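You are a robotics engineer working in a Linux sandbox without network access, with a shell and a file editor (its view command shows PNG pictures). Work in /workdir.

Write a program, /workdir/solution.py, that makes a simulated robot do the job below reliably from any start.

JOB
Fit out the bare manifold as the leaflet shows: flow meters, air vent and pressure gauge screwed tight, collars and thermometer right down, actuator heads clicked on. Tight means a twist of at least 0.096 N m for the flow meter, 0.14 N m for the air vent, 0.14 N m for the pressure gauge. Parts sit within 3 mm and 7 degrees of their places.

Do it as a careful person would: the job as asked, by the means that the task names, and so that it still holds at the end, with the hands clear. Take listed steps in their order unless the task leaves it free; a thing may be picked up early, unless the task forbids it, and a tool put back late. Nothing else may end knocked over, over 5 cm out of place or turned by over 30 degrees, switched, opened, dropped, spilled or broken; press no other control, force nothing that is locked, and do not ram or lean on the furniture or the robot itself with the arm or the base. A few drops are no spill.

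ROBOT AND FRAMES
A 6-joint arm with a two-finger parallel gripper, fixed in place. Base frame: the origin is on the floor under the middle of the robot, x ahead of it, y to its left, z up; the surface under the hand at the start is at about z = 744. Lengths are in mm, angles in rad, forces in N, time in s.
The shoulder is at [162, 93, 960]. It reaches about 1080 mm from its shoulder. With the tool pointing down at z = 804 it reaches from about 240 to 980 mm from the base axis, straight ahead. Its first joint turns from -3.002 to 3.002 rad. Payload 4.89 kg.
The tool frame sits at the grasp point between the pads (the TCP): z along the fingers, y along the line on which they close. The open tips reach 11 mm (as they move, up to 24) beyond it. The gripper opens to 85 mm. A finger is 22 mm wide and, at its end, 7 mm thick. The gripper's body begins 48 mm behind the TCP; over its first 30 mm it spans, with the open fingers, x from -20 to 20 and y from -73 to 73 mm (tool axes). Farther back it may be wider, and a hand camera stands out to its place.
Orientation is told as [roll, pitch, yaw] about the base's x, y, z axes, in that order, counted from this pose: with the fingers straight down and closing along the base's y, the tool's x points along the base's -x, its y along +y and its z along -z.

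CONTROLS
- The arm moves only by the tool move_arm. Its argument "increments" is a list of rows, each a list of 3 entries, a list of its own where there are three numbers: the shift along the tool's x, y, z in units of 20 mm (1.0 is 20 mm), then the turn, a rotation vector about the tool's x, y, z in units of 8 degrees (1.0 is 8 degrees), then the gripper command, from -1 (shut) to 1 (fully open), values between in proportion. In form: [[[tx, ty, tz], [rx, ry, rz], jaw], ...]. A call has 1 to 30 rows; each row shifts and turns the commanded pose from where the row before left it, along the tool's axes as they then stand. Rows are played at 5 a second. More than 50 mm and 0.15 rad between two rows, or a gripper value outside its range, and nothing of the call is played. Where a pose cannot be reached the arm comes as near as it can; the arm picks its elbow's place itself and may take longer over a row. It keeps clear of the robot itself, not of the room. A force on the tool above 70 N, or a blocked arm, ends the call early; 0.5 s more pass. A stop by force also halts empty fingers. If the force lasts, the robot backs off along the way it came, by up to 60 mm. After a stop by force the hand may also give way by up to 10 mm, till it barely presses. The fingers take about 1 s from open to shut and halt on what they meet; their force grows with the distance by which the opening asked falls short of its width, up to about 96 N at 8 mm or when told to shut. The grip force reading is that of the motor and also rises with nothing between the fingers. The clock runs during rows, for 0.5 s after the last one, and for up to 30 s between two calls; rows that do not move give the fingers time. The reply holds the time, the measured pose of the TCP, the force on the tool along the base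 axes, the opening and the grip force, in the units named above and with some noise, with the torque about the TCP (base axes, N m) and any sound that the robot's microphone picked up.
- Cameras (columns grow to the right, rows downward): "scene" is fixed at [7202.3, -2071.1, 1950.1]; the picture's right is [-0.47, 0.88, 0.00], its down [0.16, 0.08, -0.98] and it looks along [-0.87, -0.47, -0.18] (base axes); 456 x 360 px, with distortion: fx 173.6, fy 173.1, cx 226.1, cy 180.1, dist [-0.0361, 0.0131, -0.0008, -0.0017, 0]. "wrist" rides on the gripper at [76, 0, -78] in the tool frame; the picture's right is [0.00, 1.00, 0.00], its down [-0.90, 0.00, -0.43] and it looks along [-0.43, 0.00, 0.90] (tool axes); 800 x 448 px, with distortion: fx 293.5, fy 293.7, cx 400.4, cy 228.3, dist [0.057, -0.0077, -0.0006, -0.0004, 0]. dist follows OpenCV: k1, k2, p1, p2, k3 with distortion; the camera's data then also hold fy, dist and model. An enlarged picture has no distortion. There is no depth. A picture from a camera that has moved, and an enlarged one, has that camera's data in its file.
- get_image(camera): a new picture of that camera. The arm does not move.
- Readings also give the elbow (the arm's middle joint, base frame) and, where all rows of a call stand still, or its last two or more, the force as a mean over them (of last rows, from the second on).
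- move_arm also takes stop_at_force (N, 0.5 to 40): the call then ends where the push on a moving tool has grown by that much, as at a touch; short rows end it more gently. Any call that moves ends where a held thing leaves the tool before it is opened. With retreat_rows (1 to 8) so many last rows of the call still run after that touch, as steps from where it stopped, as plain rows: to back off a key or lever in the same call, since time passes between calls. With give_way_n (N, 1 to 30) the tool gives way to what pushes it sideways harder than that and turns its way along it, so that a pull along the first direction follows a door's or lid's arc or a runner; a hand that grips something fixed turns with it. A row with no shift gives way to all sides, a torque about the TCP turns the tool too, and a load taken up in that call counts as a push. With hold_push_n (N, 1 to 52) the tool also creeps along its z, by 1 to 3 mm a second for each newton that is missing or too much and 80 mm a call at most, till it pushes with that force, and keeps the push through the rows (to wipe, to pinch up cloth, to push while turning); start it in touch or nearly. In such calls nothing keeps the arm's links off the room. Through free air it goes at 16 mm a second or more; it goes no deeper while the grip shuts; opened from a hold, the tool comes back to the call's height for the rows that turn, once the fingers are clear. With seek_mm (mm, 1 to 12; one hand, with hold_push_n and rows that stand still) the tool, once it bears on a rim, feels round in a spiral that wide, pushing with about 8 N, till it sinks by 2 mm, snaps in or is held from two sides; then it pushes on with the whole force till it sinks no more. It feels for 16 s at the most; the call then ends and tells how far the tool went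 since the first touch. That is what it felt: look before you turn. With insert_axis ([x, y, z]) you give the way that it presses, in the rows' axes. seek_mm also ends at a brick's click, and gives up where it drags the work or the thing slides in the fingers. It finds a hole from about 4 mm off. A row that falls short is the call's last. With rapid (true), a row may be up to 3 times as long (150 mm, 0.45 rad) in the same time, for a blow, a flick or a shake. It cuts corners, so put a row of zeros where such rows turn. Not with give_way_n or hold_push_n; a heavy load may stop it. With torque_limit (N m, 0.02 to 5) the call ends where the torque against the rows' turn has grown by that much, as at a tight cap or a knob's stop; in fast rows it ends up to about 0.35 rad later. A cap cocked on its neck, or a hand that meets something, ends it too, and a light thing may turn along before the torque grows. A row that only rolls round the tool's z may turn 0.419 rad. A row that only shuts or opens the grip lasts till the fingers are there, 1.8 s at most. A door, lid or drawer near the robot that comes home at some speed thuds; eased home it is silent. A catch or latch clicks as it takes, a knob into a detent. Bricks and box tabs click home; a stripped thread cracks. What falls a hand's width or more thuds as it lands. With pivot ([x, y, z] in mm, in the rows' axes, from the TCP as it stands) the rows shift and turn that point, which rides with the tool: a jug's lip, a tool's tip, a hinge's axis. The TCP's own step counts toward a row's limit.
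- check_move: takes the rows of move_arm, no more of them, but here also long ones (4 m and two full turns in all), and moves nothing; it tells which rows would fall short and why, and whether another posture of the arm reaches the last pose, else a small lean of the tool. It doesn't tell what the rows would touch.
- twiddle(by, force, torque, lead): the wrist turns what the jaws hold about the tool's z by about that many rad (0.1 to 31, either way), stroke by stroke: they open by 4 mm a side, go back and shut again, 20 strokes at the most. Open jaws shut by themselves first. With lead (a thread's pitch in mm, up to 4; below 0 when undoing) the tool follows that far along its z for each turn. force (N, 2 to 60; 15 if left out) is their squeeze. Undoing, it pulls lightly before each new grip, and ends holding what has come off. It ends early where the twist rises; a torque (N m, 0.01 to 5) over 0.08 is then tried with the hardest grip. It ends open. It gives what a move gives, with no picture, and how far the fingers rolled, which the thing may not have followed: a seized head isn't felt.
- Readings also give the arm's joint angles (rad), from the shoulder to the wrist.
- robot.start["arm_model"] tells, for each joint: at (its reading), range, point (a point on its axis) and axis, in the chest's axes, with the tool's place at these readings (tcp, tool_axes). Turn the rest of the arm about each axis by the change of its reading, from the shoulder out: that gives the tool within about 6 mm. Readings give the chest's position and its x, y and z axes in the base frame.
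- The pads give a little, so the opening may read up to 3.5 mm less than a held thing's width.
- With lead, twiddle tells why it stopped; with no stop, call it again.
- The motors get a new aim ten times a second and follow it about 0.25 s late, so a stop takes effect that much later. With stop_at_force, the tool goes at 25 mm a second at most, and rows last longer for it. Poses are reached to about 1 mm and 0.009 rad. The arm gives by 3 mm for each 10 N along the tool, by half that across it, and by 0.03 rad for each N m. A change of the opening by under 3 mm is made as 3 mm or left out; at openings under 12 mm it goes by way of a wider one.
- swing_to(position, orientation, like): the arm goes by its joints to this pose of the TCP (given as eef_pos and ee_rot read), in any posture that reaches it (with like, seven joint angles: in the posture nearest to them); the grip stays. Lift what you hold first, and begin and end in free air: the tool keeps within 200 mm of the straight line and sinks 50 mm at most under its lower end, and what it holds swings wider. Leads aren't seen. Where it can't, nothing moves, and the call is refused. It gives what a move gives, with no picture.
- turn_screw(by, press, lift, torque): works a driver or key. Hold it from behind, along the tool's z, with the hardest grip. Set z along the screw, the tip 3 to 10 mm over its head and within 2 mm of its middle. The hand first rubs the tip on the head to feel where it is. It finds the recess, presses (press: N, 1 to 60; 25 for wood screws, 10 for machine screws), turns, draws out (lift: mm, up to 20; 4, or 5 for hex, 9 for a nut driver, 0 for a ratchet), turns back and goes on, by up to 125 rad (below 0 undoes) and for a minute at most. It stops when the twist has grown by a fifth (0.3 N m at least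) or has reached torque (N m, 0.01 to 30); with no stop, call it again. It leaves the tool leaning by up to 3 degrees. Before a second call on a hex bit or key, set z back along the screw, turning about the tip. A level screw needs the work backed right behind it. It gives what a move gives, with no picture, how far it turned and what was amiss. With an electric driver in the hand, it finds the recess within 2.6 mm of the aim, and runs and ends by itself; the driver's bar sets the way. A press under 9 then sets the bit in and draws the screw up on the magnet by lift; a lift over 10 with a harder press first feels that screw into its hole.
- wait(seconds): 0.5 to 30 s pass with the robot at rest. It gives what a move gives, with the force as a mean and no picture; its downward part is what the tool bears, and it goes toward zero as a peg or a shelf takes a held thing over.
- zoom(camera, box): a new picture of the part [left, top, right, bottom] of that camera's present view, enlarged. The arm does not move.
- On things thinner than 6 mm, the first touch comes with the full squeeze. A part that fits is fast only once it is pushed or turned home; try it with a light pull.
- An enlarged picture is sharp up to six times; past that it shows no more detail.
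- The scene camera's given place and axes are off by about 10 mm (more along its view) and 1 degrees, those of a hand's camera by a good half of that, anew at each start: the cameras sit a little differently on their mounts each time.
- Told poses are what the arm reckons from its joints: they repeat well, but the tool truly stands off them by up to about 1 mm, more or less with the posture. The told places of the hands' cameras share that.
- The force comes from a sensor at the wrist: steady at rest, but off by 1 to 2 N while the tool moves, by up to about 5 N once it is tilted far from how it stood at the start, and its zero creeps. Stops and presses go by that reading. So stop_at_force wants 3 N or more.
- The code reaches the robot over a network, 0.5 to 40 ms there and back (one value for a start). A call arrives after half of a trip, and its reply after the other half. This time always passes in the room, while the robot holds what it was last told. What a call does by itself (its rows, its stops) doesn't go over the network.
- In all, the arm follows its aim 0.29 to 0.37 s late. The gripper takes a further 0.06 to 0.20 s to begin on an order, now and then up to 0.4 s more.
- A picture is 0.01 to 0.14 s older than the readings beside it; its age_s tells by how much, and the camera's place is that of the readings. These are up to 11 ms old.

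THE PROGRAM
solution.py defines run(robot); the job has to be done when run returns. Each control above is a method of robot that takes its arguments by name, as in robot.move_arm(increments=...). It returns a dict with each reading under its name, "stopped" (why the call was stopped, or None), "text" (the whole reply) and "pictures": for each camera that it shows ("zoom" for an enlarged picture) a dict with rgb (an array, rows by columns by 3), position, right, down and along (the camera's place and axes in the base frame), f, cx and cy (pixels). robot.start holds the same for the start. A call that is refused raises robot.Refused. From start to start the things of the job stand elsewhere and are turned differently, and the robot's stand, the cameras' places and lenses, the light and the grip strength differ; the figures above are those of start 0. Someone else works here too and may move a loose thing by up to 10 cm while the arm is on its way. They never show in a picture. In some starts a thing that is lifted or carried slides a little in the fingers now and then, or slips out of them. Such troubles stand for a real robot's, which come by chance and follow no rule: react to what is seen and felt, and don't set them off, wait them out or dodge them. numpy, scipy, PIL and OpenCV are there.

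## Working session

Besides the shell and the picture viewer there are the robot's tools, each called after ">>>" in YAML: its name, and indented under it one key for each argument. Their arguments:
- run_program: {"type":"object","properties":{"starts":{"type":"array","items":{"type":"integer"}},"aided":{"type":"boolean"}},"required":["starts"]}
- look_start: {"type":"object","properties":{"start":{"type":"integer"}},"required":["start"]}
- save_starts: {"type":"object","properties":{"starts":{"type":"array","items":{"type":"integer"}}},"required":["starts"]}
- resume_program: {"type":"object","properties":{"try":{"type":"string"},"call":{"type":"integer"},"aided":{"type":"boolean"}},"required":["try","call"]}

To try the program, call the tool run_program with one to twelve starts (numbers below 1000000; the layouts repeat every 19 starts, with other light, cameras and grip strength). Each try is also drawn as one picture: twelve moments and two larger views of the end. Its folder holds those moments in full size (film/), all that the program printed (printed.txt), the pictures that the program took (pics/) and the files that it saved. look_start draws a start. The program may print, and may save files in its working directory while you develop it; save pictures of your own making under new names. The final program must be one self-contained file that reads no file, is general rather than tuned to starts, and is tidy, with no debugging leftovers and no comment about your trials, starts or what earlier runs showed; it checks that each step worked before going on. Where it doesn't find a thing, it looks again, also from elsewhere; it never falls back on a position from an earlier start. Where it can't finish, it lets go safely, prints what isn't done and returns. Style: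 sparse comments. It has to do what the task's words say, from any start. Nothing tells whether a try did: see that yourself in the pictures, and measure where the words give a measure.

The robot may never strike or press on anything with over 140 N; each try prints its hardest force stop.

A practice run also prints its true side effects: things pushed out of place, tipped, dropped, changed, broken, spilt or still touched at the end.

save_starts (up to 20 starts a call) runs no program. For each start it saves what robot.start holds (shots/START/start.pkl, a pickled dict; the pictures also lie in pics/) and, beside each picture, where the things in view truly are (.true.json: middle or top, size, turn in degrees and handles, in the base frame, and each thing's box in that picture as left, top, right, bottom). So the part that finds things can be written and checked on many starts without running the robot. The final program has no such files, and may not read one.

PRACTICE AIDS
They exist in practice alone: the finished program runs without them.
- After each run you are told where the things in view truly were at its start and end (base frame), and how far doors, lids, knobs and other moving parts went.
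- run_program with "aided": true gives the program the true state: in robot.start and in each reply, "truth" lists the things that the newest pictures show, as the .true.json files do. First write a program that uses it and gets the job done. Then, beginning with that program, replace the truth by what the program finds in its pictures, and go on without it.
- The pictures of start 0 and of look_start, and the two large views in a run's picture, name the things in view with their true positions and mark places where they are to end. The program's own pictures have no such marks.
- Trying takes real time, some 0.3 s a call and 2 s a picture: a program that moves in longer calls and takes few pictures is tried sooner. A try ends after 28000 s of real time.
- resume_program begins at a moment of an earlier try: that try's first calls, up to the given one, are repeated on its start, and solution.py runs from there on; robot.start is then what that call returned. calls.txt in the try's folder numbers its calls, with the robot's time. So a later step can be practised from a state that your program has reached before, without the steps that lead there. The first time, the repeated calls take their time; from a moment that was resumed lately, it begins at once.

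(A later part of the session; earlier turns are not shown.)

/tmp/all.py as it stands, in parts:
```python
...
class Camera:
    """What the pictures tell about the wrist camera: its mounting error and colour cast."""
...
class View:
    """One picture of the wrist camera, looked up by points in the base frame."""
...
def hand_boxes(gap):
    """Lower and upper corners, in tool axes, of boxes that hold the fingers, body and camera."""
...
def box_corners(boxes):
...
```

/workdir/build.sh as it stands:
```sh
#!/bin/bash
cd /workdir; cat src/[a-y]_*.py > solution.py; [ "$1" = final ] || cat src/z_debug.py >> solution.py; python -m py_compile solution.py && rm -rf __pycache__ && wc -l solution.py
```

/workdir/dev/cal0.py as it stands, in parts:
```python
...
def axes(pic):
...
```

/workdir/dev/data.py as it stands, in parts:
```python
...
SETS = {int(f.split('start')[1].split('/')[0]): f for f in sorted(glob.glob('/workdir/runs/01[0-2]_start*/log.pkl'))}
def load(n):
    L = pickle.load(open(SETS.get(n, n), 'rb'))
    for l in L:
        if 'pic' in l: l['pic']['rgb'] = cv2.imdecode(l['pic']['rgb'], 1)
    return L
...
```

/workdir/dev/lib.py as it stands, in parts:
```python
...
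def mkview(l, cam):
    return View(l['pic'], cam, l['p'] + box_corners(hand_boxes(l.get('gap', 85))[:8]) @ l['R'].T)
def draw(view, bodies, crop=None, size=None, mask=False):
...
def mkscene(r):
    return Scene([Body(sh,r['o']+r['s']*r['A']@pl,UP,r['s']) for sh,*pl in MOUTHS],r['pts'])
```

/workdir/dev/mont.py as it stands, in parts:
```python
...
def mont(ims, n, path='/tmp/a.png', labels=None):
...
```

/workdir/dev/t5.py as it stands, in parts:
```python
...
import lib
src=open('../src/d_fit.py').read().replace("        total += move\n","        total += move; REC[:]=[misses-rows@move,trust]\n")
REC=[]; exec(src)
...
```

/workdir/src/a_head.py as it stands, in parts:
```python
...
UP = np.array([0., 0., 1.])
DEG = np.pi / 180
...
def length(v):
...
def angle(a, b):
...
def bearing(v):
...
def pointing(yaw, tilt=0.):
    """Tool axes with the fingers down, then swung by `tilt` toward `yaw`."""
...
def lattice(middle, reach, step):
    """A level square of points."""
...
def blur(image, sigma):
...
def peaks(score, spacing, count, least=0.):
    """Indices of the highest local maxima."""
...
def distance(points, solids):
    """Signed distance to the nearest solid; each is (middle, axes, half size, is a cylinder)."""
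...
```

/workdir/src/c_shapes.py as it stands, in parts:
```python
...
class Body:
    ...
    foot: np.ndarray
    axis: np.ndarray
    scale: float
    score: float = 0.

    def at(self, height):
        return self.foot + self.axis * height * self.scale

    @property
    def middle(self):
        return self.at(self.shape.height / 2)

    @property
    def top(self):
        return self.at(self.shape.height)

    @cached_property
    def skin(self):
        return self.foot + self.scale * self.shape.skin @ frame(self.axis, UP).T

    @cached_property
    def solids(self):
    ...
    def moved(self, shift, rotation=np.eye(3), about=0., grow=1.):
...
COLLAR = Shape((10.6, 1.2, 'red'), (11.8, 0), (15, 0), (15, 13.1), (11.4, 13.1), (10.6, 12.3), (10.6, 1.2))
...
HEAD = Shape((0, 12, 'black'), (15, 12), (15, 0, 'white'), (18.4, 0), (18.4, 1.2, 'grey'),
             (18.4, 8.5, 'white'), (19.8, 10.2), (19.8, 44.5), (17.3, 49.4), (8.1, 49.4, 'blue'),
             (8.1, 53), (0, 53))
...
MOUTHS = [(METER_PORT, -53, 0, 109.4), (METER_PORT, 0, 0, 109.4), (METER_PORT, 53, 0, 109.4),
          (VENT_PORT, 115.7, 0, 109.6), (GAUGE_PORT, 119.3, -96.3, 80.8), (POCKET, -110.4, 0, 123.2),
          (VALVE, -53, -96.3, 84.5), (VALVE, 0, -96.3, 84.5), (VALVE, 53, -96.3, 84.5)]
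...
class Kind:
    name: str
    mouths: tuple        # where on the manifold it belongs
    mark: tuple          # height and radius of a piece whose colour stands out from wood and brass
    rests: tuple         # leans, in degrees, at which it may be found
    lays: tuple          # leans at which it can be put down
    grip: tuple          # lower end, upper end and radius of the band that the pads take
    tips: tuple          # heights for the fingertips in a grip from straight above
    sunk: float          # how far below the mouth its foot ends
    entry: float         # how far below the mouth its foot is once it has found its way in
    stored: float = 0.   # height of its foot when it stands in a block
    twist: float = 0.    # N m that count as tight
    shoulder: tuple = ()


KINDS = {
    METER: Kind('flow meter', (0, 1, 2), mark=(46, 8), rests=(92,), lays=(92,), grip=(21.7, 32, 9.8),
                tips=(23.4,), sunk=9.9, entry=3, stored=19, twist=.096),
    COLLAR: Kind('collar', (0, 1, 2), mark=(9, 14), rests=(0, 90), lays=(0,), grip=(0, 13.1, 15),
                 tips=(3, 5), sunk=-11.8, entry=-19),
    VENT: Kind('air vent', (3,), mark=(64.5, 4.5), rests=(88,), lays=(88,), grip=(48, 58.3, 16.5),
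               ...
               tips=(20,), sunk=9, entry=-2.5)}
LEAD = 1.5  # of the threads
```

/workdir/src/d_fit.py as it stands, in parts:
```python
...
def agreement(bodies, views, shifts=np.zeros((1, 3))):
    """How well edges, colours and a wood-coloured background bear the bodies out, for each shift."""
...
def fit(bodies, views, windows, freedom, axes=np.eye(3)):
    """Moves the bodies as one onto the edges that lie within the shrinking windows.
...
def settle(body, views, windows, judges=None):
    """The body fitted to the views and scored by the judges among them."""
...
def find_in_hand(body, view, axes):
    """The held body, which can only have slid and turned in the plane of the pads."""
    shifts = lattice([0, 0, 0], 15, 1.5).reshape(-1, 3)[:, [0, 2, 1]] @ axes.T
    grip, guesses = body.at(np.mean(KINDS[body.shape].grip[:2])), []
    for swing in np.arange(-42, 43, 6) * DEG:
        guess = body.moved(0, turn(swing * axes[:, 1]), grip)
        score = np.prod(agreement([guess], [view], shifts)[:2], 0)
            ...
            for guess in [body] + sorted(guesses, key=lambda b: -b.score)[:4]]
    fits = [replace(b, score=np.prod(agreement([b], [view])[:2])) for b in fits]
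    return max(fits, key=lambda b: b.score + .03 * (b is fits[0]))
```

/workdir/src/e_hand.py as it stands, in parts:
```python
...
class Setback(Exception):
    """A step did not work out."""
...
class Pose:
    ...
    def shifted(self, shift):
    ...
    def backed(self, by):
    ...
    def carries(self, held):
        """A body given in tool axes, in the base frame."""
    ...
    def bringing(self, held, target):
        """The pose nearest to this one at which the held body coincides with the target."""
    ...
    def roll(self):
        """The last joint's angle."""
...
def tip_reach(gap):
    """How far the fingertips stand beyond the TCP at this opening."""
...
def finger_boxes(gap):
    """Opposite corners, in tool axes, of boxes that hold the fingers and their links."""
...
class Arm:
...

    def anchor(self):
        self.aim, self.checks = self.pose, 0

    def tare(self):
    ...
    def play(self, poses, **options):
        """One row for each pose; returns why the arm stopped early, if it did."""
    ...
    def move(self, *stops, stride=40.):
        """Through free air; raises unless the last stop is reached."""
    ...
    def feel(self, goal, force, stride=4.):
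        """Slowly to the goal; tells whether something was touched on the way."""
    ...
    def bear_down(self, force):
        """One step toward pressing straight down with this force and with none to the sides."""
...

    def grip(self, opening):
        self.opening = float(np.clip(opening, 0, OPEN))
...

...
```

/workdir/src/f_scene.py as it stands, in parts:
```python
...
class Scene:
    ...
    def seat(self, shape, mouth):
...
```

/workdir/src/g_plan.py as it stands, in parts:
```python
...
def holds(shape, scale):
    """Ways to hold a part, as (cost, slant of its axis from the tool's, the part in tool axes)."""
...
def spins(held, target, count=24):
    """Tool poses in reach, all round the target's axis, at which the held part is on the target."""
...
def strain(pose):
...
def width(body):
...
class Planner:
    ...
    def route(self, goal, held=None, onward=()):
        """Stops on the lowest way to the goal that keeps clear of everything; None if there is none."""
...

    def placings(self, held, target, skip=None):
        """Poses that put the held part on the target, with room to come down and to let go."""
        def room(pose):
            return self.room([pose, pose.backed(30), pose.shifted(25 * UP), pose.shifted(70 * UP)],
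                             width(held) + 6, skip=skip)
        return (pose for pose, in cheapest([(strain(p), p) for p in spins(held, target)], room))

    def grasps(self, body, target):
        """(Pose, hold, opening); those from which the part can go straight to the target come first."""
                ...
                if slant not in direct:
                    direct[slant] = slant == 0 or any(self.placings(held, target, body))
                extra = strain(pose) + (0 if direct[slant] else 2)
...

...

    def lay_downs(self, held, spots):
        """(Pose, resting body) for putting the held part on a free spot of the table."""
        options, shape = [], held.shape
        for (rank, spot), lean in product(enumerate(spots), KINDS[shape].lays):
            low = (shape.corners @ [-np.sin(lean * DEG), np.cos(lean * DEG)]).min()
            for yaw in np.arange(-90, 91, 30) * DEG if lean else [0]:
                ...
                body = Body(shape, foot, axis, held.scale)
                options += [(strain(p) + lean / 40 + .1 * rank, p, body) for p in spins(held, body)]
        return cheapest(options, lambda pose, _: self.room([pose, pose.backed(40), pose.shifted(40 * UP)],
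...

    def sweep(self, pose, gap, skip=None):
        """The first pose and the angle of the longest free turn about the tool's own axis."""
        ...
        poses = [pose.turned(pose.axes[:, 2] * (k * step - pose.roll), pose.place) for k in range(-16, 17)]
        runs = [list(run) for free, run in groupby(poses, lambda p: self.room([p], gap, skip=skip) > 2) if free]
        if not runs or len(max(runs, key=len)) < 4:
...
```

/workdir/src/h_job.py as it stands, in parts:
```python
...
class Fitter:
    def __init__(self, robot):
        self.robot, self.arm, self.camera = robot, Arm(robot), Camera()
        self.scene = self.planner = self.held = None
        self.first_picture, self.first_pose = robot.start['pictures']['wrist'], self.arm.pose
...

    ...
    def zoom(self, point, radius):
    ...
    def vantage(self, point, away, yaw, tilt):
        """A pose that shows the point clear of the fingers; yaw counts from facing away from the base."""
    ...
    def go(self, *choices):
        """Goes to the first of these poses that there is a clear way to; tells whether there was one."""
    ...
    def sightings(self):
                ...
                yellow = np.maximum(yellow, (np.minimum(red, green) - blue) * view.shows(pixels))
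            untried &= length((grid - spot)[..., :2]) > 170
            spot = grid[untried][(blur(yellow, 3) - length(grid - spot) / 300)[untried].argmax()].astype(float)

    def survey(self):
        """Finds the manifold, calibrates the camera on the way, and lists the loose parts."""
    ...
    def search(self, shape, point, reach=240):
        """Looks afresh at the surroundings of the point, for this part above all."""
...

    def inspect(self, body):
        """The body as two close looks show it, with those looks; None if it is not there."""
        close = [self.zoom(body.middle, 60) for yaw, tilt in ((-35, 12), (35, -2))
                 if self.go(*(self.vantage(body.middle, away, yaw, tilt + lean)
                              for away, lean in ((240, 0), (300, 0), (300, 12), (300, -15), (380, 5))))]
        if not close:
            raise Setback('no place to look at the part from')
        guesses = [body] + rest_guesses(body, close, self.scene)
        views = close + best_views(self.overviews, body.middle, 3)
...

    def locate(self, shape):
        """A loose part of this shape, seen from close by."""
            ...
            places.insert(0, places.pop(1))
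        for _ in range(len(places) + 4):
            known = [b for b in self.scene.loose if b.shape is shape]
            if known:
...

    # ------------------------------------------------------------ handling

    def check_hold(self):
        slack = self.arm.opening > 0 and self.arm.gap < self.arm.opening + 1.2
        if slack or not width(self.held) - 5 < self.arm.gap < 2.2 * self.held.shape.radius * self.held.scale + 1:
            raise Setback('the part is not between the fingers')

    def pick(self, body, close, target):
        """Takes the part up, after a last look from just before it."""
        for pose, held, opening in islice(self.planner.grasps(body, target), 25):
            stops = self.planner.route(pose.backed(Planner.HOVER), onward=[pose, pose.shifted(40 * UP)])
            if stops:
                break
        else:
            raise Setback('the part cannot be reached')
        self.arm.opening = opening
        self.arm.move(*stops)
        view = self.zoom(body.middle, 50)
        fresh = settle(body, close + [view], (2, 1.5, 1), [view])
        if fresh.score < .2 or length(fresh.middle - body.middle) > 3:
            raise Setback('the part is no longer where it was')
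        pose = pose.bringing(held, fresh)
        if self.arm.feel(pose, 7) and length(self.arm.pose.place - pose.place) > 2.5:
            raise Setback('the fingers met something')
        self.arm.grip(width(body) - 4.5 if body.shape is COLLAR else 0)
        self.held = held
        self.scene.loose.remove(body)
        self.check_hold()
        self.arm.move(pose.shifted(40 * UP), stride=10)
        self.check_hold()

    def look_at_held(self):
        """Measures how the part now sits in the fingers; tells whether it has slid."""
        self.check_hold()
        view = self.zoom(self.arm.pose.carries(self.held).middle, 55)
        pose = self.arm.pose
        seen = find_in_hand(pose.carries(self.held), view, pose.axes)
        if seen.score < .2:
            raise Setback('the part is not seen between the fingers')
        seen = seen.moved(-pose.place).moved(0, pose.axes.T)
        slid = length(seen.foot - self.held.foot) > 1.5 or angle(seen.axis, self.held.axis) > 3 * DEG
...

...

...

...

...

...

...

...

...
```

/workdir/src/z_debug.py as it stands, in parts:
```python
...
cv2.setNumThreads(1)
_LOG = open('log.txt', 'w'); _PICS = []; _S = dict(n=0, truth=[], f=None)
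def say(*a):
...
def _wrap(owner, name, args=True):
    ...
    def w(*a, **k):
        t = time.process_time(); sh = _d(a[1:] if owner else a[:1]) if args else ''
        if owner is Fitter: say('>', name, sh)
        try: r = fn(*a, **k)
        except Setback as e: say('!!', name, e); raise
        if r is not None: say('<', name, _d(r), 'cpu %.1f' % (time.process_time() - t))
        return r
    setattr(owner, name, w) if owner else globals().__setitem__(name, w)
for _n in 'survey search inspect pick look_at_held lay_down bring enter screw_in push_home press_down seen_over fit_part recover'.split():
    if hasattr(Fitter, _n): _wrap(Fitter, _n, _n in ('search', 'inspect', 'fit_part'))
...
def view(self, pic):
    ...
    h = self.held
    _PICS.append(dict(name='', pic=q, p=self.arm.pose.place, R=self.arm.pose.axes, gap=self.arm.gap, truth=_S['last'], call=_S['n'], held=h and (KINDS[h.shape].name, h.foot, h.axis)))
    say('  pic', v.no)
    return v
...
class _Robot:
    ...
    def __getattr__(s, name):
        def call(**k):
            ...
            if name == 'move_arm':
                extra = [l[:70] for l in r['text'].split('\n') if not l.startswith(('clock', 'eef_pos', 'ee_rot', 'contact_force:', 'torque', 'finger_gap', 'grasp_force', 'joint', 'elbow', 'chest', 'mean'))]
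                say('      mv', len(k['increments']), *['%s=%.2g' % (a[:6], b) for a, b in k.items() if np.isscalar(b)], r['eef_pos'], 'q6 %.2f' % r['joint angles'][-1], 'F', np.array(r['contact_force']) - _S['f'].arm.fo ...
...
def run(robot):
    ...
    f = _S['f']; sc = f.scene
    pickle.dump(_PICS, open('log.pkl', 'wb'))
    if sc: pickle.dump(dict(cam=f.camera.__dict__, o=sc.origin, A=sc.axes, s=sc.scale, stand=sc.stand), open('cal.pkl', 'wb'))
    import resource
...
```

```bash
cd /workdir/dev && python - <<'E'
import re
s=open('lib.py').read()
s=s.replace("return View(l['pic'], cam, l['p'] + box_corners(hand_boxes(l.get('gap', 85))[:8]) @ l['R'].T)","return View(l['pic'], cam, l['p'] + np.array([list(product(*b.T)) for b in finger_boxes(l.get('gap', 85))]) @ l['R'].T)")
s=s.replace("for sh,*pl in MOUTHS],r['pts'])","for sh,*pl in MOUTHS])")
s+='''
BYNAME={k.name:s for s,k in KINDS.items()}
def tryload(name):
    d=glob.glob('/workdir/runs/'+name)[-1]; L=load(d+'/log.pkl'); r=pickle.load(open(d+'/cal.pkl','rb')); cam=Camera(); cam.__dict__.update(r['cam'])
    sc=mkscene(r); sc.stand=r['stand']; return L,cam,sc
def heldbody(l,s):
    n,f,a=l['held']; return Pose(l['p'],l['R']).carries(Body(BYNAME[n],f,a,s))
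'''
open('lib.py','w').write(s)
E
cat mont.py; cat > t8.py <<'E'
from lib import *
L,cam,sc=tryload('013_start21')
ims=[]
for i,l in enumerate(L):
    if l['held']:
        v=mkview(l,cam); b=heldbody(l,sc.scale); f=find_in_hand(b,v,l['R'])
        print(i,l['held'][0],np.prod(agreement([b],[v])[:2]),f.score,(f.middle-b.middle)@l['R'],angle(f.axis,b.axis)/DEG)
        if i in (19,34,49,54,60) or i>60: ims.append(draw(v,[f],(b.middle,48),400))
mont(ims,4)
E
python t8.py
```

```text
import cv2, numpy as np
def mont(ims, n, path='/tmp/a.png', labels=None):
    ims=[np.ascontiguousarray(i).copy() for i in ims]
    if labels is not None:
        for i,l in zip(ims,labels): cv2.putText(i,str(l),(5,20),0,0.6,(0,255,0),2)
    h=max(i.shape[0] for i in ims); w=max(i.shape[1] for i in ims)
    ims=[np.pad(i,((0,h-i.shape[0]),(0,w-i.shape[1]),(0,0))) for i in ims]
    while len(ims)%n: ims.append(np.zeros_like(ims[0]))
    cv2.imwrite(path,np.vstack([np.hstack(ims[i:i+n]) for i in range(0,len(ims),n)])[:,:,::-1])
19 flow meter 0.27948778047348755 0.40433556191616643 [0.09 0.3  0.41] 0.6952931783464633
24 flow meter 0.39162320179479293 0.4302248976112193 [-0.27 -0.19 -0.13] 0.834898788700003
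29 flow meter 0.3635126137747433 0.44847503027971347 [0.23 0.12 0.56] 0.7741953726748761
34 collar 0.5526388317287275 0.6123777210334586 [-0.52  0.11  0.06] 1.6056077879915411
39 collar 0.43778372100929186 0.6950959898119842 [-0.65  0.14 -0.18] 0.9635460756933781
44 collar 0.48991241827323123 0.7168553871645971 [0.31 0.   0.67] 0.8509144156892444
49 air vent 0.6073775246071776 0.5702804737757153 [-0.03  0.08  0.57] 1.0409982244978806
54 pressure gauge 0.6613761003657779 0.747782116566821 [-1.09 -0.14  1.26] 0.6731235017761746
55 pressure gauge 0.7607621475780152 0.7633276325037441 [-0.01  0.13  0.35] 0.1422488218034877
60 thermometer 0.6822076469430567 0.7165571705596541 [ 0.98 -0.21 -0.76] 0.449544267800874
64 actuator head 0.6500892240576579 0.6302262029128564 [-4.17  0.02  9.49] 3.722202933864325
65 actuator head 0.6055712538970935 0.6495799711176428 [ 2.41 -0.24 -9.56] 7.645999444652578
66 actuator head 0.37062530634490937 0.6873159813130792 [1.32 0.16 0.58] 3.154574376714936
67 actuator head 0.6464518860733713 0.6759362410250429 [-2.06  0.17  6.47] 3.696580667838476
72 actuator head 0.4516767612742935 0.7489593351253243 [0.18 0.19 1.1 ] 0.3483341762873054
77 actuator head 0.5358043877832643 0.7253500510618021 [-0.26 -0.07 -0.37] 0.27175740311715435
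```

View /tmp/a.png

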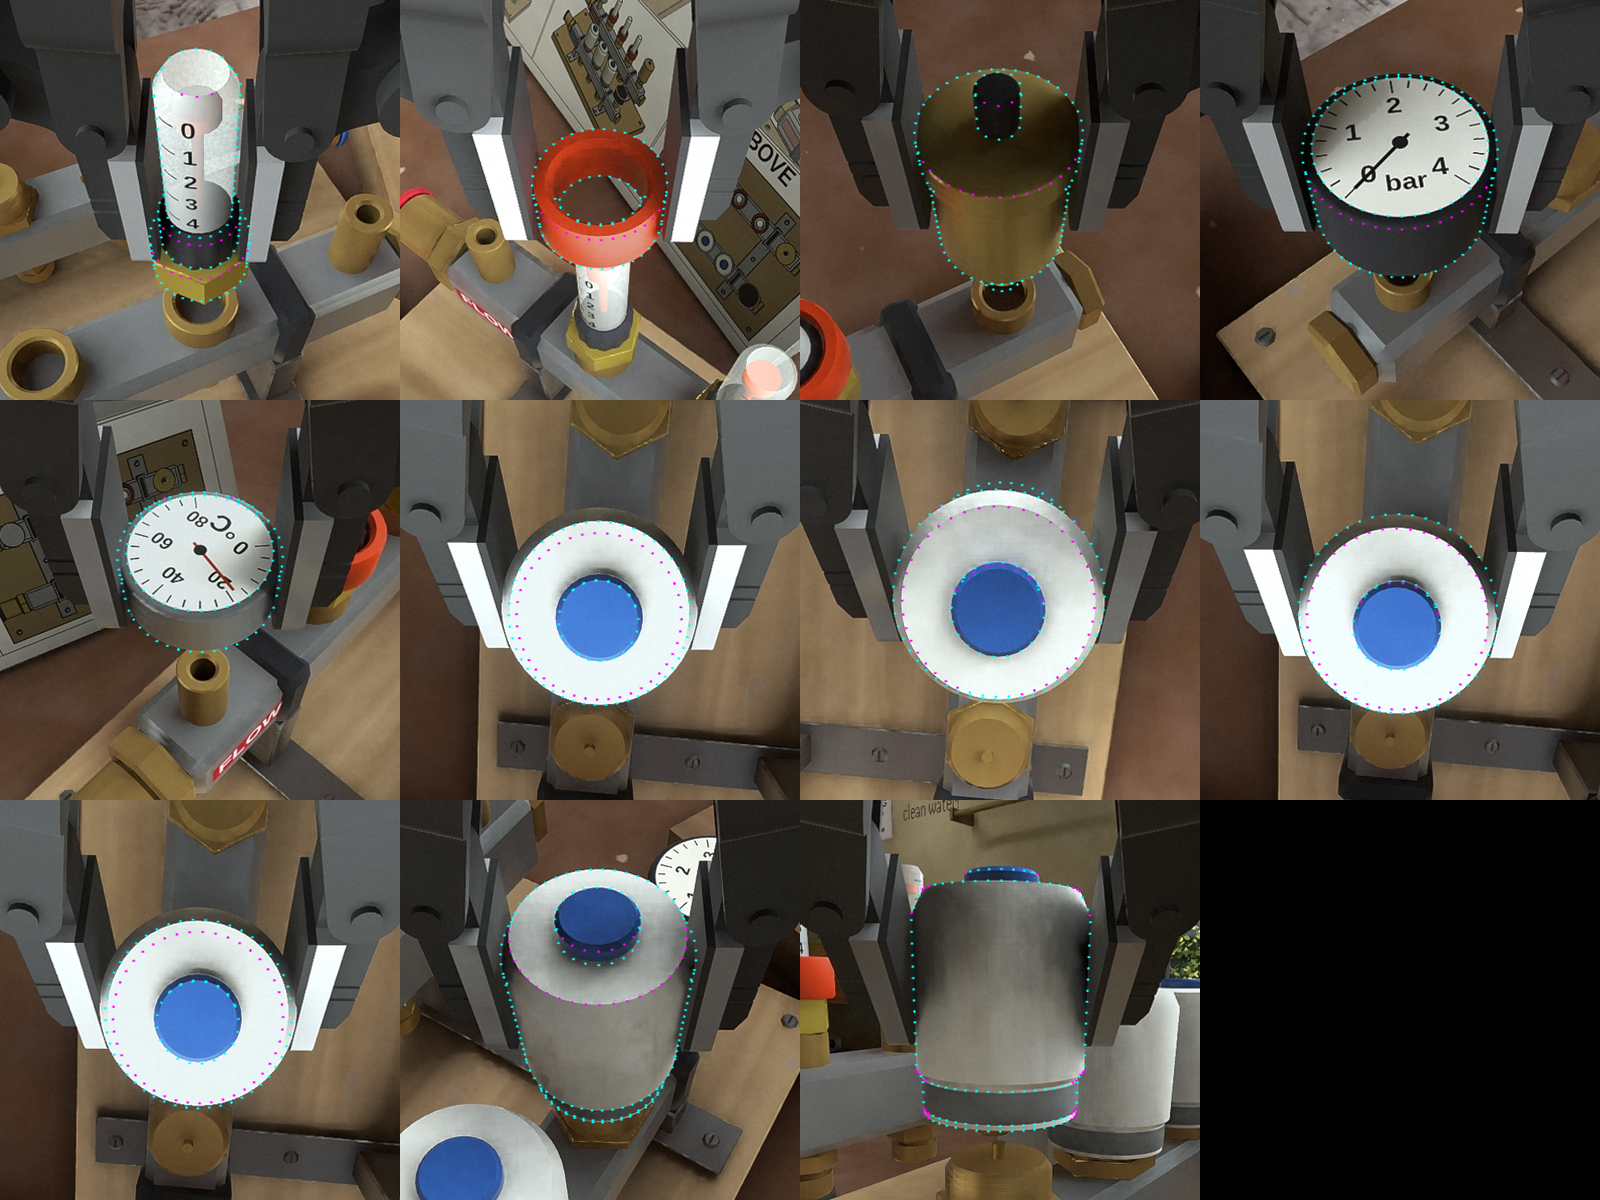

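```bash
cd /workdir && free -m | head -2 && python - <<'E'
def sub(f,a,b):
    s=open('src/'+f).read(); assert s.count(a)==1,(f,a,s.count(a)); open('src/'+f,'w').write(s.replace(a,b))
sub('c_shapes.py',"    twist: float = 0.    # N m that count as tight\n    shoulder: tuple = ()\n","    twist: float = 0.    # N m that count as tight\n")
sub('c_shapes.py',"tips=(23.4,), sunk=9.9","tips=(23.4, 13), sunk=9.9")
sub('c_shapes.py',"LEAD = 1.5  # of the threads\n","LEAD = 1.5                   # of the threads\nHEAD_SHOULDER = (9.7, 49.4)  # radius and height at which the fingertips press a head on\n")
sub('d_fit.py','''    fits = [replace(b, score=np.prod(agreement([b], [view])[:2])) for b in fits]
    return max(fits, key=lambda b: b.score + .03 * (b is fits[0]))
''','''    fits = [replace(b, score=np.prod(agreement([b], [view])[:2])) for b in [body] + fits]
    return max(fits, key=lambda b: b.score * (1 - .05 * min(length(b.foot - body.foot) + length(b.top - body.top), 4)))
''')
sub('e_hand.py','''    def anchor(self):''','''    @property
    def twist(self):
        return self.reading['torque'][2]

    def anchor(self):''')
sub('e_hand.py','''    def grip(self, opening):''','''    def roll(self, by, pace, lead=0., **options):
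        start = self.aim
        angles = np.linspace(0, by, int(abs(by) / pace) + 2)[1:]
        return self.play([start.turned(a * start.axes[:, 2], start.place).backed(-lead * a / (2 * np.pi))
                          for a in angles], **options)

    def grip(self, opening):''')
sub('g_plan.py','''        for (rank, spot), lean in product(enumerate(spots), KINDS[shape].lays):
''','''        for (rank, spot), lean in product(enumerate(spots), {*KINDS[shape].lays, 50, 0}):
            cost = lean / 40 + .1 * rank + (0 if lean in KINDS[shape].lays else 9 - lean / 15)
''')
sub('g_plan.py',"options += [(strain(p) + lean / 40 + .1 * rank, p, body) for p in spins(held, body)]","options += [(cost + strain(p), p, body) for p in spins(held, body)]")
sub('g_plan.py','''    def placings(self, held, target, skip=None):
        """Poses that put the held part on the target, with room to come down and to let go."""
        def room(pose):
            return self.room([pose, pose.backed(30), pose.shifted(25 * UP), pose.shifted(70 * UP)],
                             width(held) + 6, skip=skip)
''','''    def placings(self, held, target, gap, skip=None):
        """Poses that put the held part on the target, with room to come down and to draw back."""
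        def room(pose):
            return self.room([pose, pose.backed(30), pose.shifted(25 * UP), pose.shifted(70 * UP)], gap, skip=skip)
''')
sub('g_plan.py',"any(self.placings(held, target, body))","any(self.placings(held, target, width(body) + 6, body))")
sub('g_plan.py','''    def sweep(self, pose, gap, skip=None):''','''    def sweep(self, pose, gap):''')
sub('g_plan.py',"self.room([p], gap, skip=skip) > 2","self.room([p], gap) > 2")

s=open('src/h_job.py').read()
i=s.index('    # ------------------------------------------------------------ handling')
s=s[:i]+'''    # ------------------------------------------------------------ handling

    @property
    def holding(self):
        return bool(self.held) and self.arm.gap > max(self.arm.opening + 1.2, 5)

    def check_hold(self):
        if not self.holding:
            raise Setback('the part has left the fingers')

    def take(self, held):
        self.arm.grip(width(held) - 4.5 if held.shape is COLLAR else 0)
        self.held = held
        if not self.holding or not width(held) - 5 < self.arm.gap < 2.2 * held.shape.radius * held.scale + 1:
            self.held = None
            raise Setback('the fingers did not get the part')

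    def pick(self, body, close, target):
        """Takes the part up, after a last look from just before it."""
        for pose, held, opening in islice(self.planner.grasps(body, target), 25):
            stops = self.planner.route(pose.backed(Planner.HOVER), onward=[pose, pose.shifted(40 * UP)])
            if stops:
                break
        else:
            raise Setback('the part cannot be reached')
        self.arm.opening = opening
        self.arm.move(*stops)
        view = self.zoom(body.middle, 50)
        fresh = settle(body, close + [view], (2, 1.5, 1), [view])
        if fresh.score < .2 or length(fresh.middle - body.middle) > 3:
            raise Setback('the part is no longer where it was')
        pose = pose.bringing(held, fresh)
        if self.arm.feel(pose, 7) and length(self.arm.pose.place - pose.place) > 2.5:
            raise Setback('the fingers met something')
        self.take(held)
        self.scene.loose.remove(body)
        self.arm.move(pose.shifted(40 * UP), stride=10)

    def look_at_held(self):
        """Measures how the part now sits in the fingers; tells whether it has slid."""
        view = self.zoom(self.arm.pose.carries(self.held).middle, 55)
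        self.check_hold()
        pose = self.arm.pose
        seen = find_in_hand(pose.carries(self.held), view, pose.axes)
        if seen.score < .2:
            raise Setback('the part is not seen between the fingers')
        seen = seen.moved(-pose.place).moved(0, pose.axes.T)
        slid = length(seen.foot - self.held.foot) > 1.8 or angle(seen.axis, self.held.axis) > 3 * DEG
        if slid:
            self.held = seen
        return slid

    def ease(self):
        for _ in range(4):
            if length(self.arm.force) > 7:
                self.arm.bear_down(2)

    def let_go(self, spare):
        """Opens the fingers by this much and draws them back."""
        self.arm.grip(max(self.arm.gap + spare * (self.arm.gap > self.arm.opening + 1.2), self.arm.opening))
        self.held = None
        self.arm.anchor()
        self.arm.move(self.arm.aim.backed(65), stride=14)

    def lay_down(self):
        """Puts the held part on the freest spot among those where the table is known to be."""
        scene = self.scene
        known = np.array(self.bare_spots + [scene.at(x, y, 0) for x in (-172, 172) for y in (-148, 54)])
        grid = lattice(scene.origin + 15 * UP, 600, 10)
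        free = np.minimum(distance(grid.reshape(-1, 3), scene.solids()).reshape(grid.shape[:2]), 75)
        inside = -(ConvexHull(known[:, :2]).equations @ np.dstack([grid[..., :2], 1 + 0 * free])[..., None]).max((2, 3))
        merit = np.float32((free + np.minimum(inside, 30) / 2 - abs(length(grid[..., :2]) - 660) / 15 + 50)
                           * (inside > 0) * (free > 35))
        for pose, body in islice(self.planner.lay_downs(self.held, grid[peaks(merit, 3, 4)].astype(float)), 20):
            stops = self.planner.route(pose.shifted(25 * UP), self.held, [pose])
            if stops:
                self.arm.move(*stops, stride=30)
                self.arm.feel(pose.shifted(-2 * UP), 4, 2)
                scene.loose.append(body)
                self.let_go(12)
                return
        raise Setback('no free spot to put the part down')

    def bring(self, target, mouth):
        """Carries the held part to just above its place; tells whether it is held fit for that."""
        lift = mouth.foot[2] - target.foot[2] + 14 + (66 * target.scale if target.shape is COLLAR else 0)
        for _ in range(4):
            self.check_hold()
            for pose in islice(self.planner.placings(self.held, target, width(target) + 6), 8):
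                if KINDS[target.shape].twist and pose.tilt < 4 * DEG:
                    pose = self.planner.sweep(pose, width(target) + 12)[0].bringing(self.held, target)
                stops = self.planner.route(pose.shifted(lift * UP), self.held, [pose])
                if stops:
                    break
            else:
                return False
            self.arm.move(*stops, stride=30)
            if not self.look_at_held():
                break
        return True

    # ------------------------------------------------------------ fitting

    def height_over(self, target):
        return self.arm.pose.carries(self.held).foot[2] - target.foot[2]

    def enter(self, target, mouth):
        """Lowers the held part until it has found its way in."""
        self.arm.tare()
        goal = self.arm.aim.bringing(self.held, target)
        entered = mouth.foot[2] - target.foot[2] - KINDS[target.shape].entry
        if self.height_over(target) > 45:
            self.arm.feel(goal.shifted(16 * UP), 5, 4)
        for _ in range(3):
            self.arm.feel(goal.shifted(-1.5 * UP), 5, 1.8)
            self.check_hold()
            if self.height_over(target) > entered:
                self.arm.play([self.arm.aim] * 4, hold_push_n=9, seek_mm=4,
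                              insert_axis=(-self.arm.aim.axes[2]).tolist())
                self.check_hold()
            if self.height_over(target) < entered:
                return
            goal = self.arm.aim.shifted(-UP * self.height_over(target))
        raise Setback('the part does not go in')

    def stroke(self, span, free, twist):
        """Turns by up to `span`, briskly for the first `free` of it; returns the twist at the end."""
        arm = self.arm
        idle, end = arm.twist, arm.aim.roll + span
        stopped = free > 0 and arm.roll(min(free, span), .4, LEAD, torque_limit=1.2 * twist)
        if not stopped and free < span:
            arm.roll(end - arm.aim.roll, .12, LEAD, torque_limit=1.2 * twist)
        for _ in range(10):
            if arm.twist - idle < 2 * twist and arm.aim.roll < end - .03:
                arm.roll(.05, .1)
        return arm.twist - idle

    def screw_in(self, target, height):
        """Turns the part stroke by stroke until it takes well over the twist that it needs."""
        arm, kind, opening = self.arm, KINDS[target.shape], width(target) + 12
        turned, free, took = 0., (height - .8) * 2 * np.pi / LEAD, [0.]
        while turned < 40:
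            held = holds(target.shape, target.scale)[0 if turned < 22 else len(kind.tips) - 1][2]
            seated = Pose(target.foot, pointing(bearing(target.foot))).bringing(held, target)
            start, span = self.planner.sweep(seated, opening)
            start = start.shifted(max(height - LEAD * turned / (2 * np.pi), 0) * UP)
            if self.held:
                self.ease()
            arm.grip(opening)
            if self.held and arm.aim.tilt < 4 * DEG:
                arm.roll(start.roll - arm.aim.roll, .4)
            else:
                if self.held:
                    self.let_go(0)
                self.hover(start.shifted(70 * UP), target.moved(height * UP))
            arm.move(start, stride=10)
            self.take(held)
            arm.tare()
            took.append(self.stroke(span, min(free, 14.5) - turned, kind.twist))
            turned += max(arm.pose.roll - start.roll, .5)
            if took[-1] > 2 * kind.twist or min(took[-2:]) > 1.4 * kind.twist:
                return True
        return False

    def push_home(self, target):
        """Presses the held part down as hard as the grip bears, until it is home."""
        self.arm.tare()
        for force in (12, 22, 32, 40, 46, 52):
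            self.arm.bear_down(min(force, .8 * self.arm.reading['grasp_force']))
            self.check_hold()
            if self.arm.clicked or self.height_over(target) < (-2.5 if target.shape is HEAD else 2):
                return

    def hover(self, pose, beneath):
        """Goes to the pose, minding the part beneath it."""
        self.scene.fitted.append(beneath)
        stops = self.planner.route(pose)
        self.scene.fitted.remove(beneath)
        if not stops:
            raise Setback('no way to the part')
        self.arm.move(*stops)

    def come_over(self, held, body, gap):
        """Returns the pose for holding a part on the manifold that way, having gone above it."""
        self.arm.grip(gap)
        for pose in self.planner.placings(held, body, gap):
            self.hover(pose.shifted(70 * UP), body)
            return pose
        raise Setback('no room at the part')

    def press_head(self, target, height):
        """Presses a head that stands on its valve with the fingertips until it clicks."""
        radius, shoulder = target.scale * np.array(HEAD_SHOULDER)
        pressed = Body(HEAD, UP * (tip_reach(2 * radius) + shoulder), -UP, target.scale)
        pose = self.come_over(pressed, target.moved(height * UP), 2 * radius)
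        self.arm.tare()
        self.arm.move(pose.shifted(8 * UP), stride=12)
        self.arm.feel(pose.shifted(-(height + 3) * UP), 5, 1.8)
        for force in (14, 26, 36, 44, 50, 55, 58, 60, 60):
            if not self.arm.clicked and self.arm.pose.place[2] > pose.place[2] - height - 4:
                self.arm.bear_down(force)
        self.arm.move(pose.shifted(35 * UP), stride=8)

    def seen_over(self, target, views):
        """How far above its seat the views show the part; None if it is not on its mouth."""
        shifts = np.arange(-3, 14, .5)[:, None] * UP
        body = target.moved(shifts[np.prod(agreement([target], views, shifts)[:2], 0).argmax()])
        body = fit([body], views, (1.5, 1), (.3, .3, 4, 0, 0, 0, 0))[0]
        return body.foot[2] - target.foot[2] if np.prod(agreement([body], views)[:2]) > .2 else None

    def finish(self, target, mouth, height):
        """Makes fast a part that has entered its mouth, and lets go; tells whether that worked."""
        if KINDS[target.shape].twist:
            fast = self.screw_in(target, height)
        else:
            if not self.held and target.shape is HEAD:
                self.press_head(target, height)
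                return True
            if not self.held:
                held = holds(target.shape, target.scale)[0][2]
                self.arm.feel(self.come_over(held, target.moved(height * UP), width(target) + 10), 7)
                self.take(held)
                self.enter(target, mouth)
            self.push_home(target)
            fast = self.arm.clicked or target.shape is not HEAD
        self.ease()
        self.let_go(7)
        return fast

    def recover(self, target, entered):
        """Gets the hand clear after a setback; returns the part's height if it is on its mouth."""
        self.arm.anchor()
        if self.holding and not entered:
            self.arm.move(self.arm.aim.shifted(25 * UP), stride=8)
            return None
        if self.held:
            self.lost_at = self.arm.pose.place
        near = length((self.arm.pose.place - target.foot)[:2]) < 60
        self.let_go(8)
        return self.seen_over(target, self.close_looks(target)) if near or entered else None

    def fit_part(self, shape, index):
        """Fits one part, starting afresh after each setback."""
        target, mouth = self.scene.seat(shape, index), self.scene.mouths[index]
        height, trouble, misses = None, None, 0
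        self.arm.clicked = False
        for _ in range(12):
            try:
                if trouble:
                    height, trouble = self.recover(target, height is not None), None
                if height is None:
                    misses = misses + 1 if self.held else 0
                    if not self.held:
                        self.pick(*self.locate(shape), target)
                    if misses > 1 or not self.bring(target, mouth):
                        self.lay_down()
                        continue
                    self.enter(target, mouth)
                    height = self.height_over(target)
                fast = self.finish(target, mouth, height)
                height = self.seen_over(target, [self.zoom(target.middle, 55)])
                if height is None or height > 2:
                    height = self.seen_over(target, self.close_looks(target))
                if height is None:
                    self.lost_at = target.foot
                elif fast and height < 2.2:
                    self.scene.fitted.append(target)
                    return
            except (Setback, self.robot.Refused) as setback:
                trouble = setback
        raise Setback(trouble or 'the part does not sit right')

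    def withdraw(self):
        """Puts down whatever is still held and takes the hand up and away."""
        if self.holding:
            try:
                self.lay_down()
            except Setback:
                self.arm.anchor()
                self.arm.feel(Pose(np.r_[self.arm.aim.place[:2], self.scene.table], self.arm.aim.axes), 4)
                self.let_go(10)
        place = self.arm.aim.place
        self.go(*(Pose(np.r_[spot[:2], self.scene.table + 320], pointing(bearing(spot)))
                  for spot in (place, self.scene.at(0, -130, 0))))


def run(robot):
    fitter = Fitter(robot)
    steps = [(shape, index) for shape, kind in KINDS.items() for index in kind.mouths]
    try:
        try:
            fitter.survey()
            while steps:
                fitter.fit_part(*steps[0])
                steps.pop(0)
        finally:
            if fitter.planner:
                fitter.withdraw()
    except (Setback, robot.Refused) as setback:
        print('Stopped:', setback)
    print('Not done: ' + ', '.join(KINDS[shape].name for shape, _ in steps) if steps else 'The manifold is fitted out.')
'''
s=s.replace("self.scene = self.planner = self.held = None","self.scene = self.planner = self.held = self.lost_at = None")
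s=s.replace('''    def inspect(self, body):
        """The body as two close looks show it, with those looks; None if it is not there."""
        close = [self.zoom(body.middle, 60) for yaw, tilt in ((-35, 12), (35, -2))
                 if self.go(*(self.vantage(body.middle, away, yaw, tilt + lean)
                              for away, lean in ((240, 0), (300, 0), (300, 12), (300, -15), (380, 5))))]
        if not close:
            raise Setback('no place to look at the part from')
''','''    def close_looks(self, body):
        close = [self.zoom(body.middle, 60) for yaw, tilt in ((-35, 12), (35, -2))
                 if self.go(*(self.vantage(body.middle, away, yaw, tilt + lean)
                              for away, lean in ((240, 0), (300, 0), (300, 12), (300, -15), (380, 5), (320, 28))))]
        if not close:
            raise Setback('no place to look at the part from')
        return close

    def inspect(self, body):
        """The body as two close looks show it, with those looks; None if it is not there."""
        close = self.close_looks(body)
''')
s=s.replace('''        for _ in range(len(places) + 4):
            known''','''        if self.lost_at is not None:
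            self.search(shape, self.lost_at)
            self.lost_at = None
        for _ in range(len(places) + 4):
            known''')
s=s.replace('''            untried &= length((grid - spot)[..., :2]) > 170
            spot = grid[untried][(blur(yellow, 3) - length(grid - spot) / 300)[untried].argmax()].astype(float)
''','''            untried &= length((grid - spot)[..., :2]) > 170
            promise = np.where(untried, blur(yellow, 3) - length(grid - spot) / 300, -np.inf)
            spot = grid.reshape(-1, 3)[promise.argmax()].astype(float)
''')
open('src/h_job.py','w').write(s)

sub('z_debug.py',"screw_in push_home press_down seen_over fit_part recover","screw_in stroke push_home press_head seen_over finish fit_part recover withdraw")
sub('z_debug.py',"if owner is Fitter: say('>', name, sh)","if name in 'survey search pick lay_down bring enter press_head push_home fit_part recover withdraw'.split(): say('>', name, sh)")
sub('z_debug.py',"        except Setback as e: say('!!', name, e); raise\n","        except Exception as e:\n            say('!!', name, e)\n            if not hasattr(e, 'told'): e.told = 1; print(_S['n'], name, str(e)[:50])\n            raise\n")
sub('z_debug.py',"        if r is not None: say(","        if r is not None and name not in ('bring', 'look_at_held') or name == 'seen_over': say(")
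sub('z_debug.py',"    _PICS.append(dict(name=''","    _PICS.append(0); pickle.dump(dict(name=''")
sub('z_debug.py',"h.foot, h.axis)))\n    say('  pic', v.no)","h.foot, h.axis)), _PK); _PK.flush()\n    say('  pic', v.no)")
sub('z_debug.py',"_PICS = [];","_PICS = []; _PK = open('log.pkl', 'wb');")
sub('z_debug.py',"    pickle.dump(_PICS, open('log.pkl', 'wb'))\n","")
sub('z_debug.py',"extra = [l[:70] for l in","extra = [l.replace('the force on the tool changed by as much as was asked', 'FORCE').replace('the torque grew by the amount asked', 'TORQUE').split('; the command')[0][:110] for l in")
s=open('dev/data.py').read()
s=s.replace("    L = pickle.load(open(SETS.get(n, n), 'rb'))\n","""    f = open(SETS.get(n, n), 'rb'); L = pickle.load(f)
    if isinstance(L, dict):
        L = [L]
        while f.peek(1): L.append(pickle.load(f))
""")
open('dev/data.py','w').write(s)
E
./build.sh; cd dev; python t8.py | tail -8
```

```text
               total        used        free      shared  buff/cache   available
Mem:            3984         319        3584          13         302        3665
1590 solution.py
55 pressure gauge 0.7607621475780152 0.7607621475780152 [0. 0. 0.] 0.00011459347208369784
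60 thermometer 0.6822076469430567 0.6822076469430567 [0. 0. 0.] 0.00011459347208369784
64 actuator head 0.6500892240576579 0.6500892240576579 [0. 0. 0.] 0.00011459347208369784
65 actuator head 0.6055712538970935 0.6055712538970935 [0. 0. 0.] 0.00011459029153797541
66 actuator head 0.37062530634490937 0.6873159813130792 [1.32 0.16 0.58] 3.154574376714936
67 actuator head 0.6464518860733713 0.6464518860733713 [0. 0. 0.] 0.00011459347208369784
72 actuator head 0.4516767612742935 0.7489593351253243 [0.18 0.19 1.1 ] 0.3483341762873054
77 actuator head 0.5358043877832643 0.7253500510618021 [-0.26 -0.07 -0.37] 0.27175740311715435
```

```bash
cd /workdir && cat > dev/ed.py <<'E'
def sub(f,a,b):
    s=open('/workdir/src/'+f).read(); assert s.count(a)==1,(f,a,s.count(a)); open('/workdir/src/'+f,'w').write(s.replace(a,b))
E
cd dev && python - <<'E'
from ed import sub
sub('h_job.py','''        self.let_go(8)
        return self.seen_over''','''        if self.held or self.arm.pose.place[2] < self.scene.table + 190:
            self.let_go(8)
        return self.seen_over''')
E
cd .. && ./build.sh
```

```text
1591 solution.py
```

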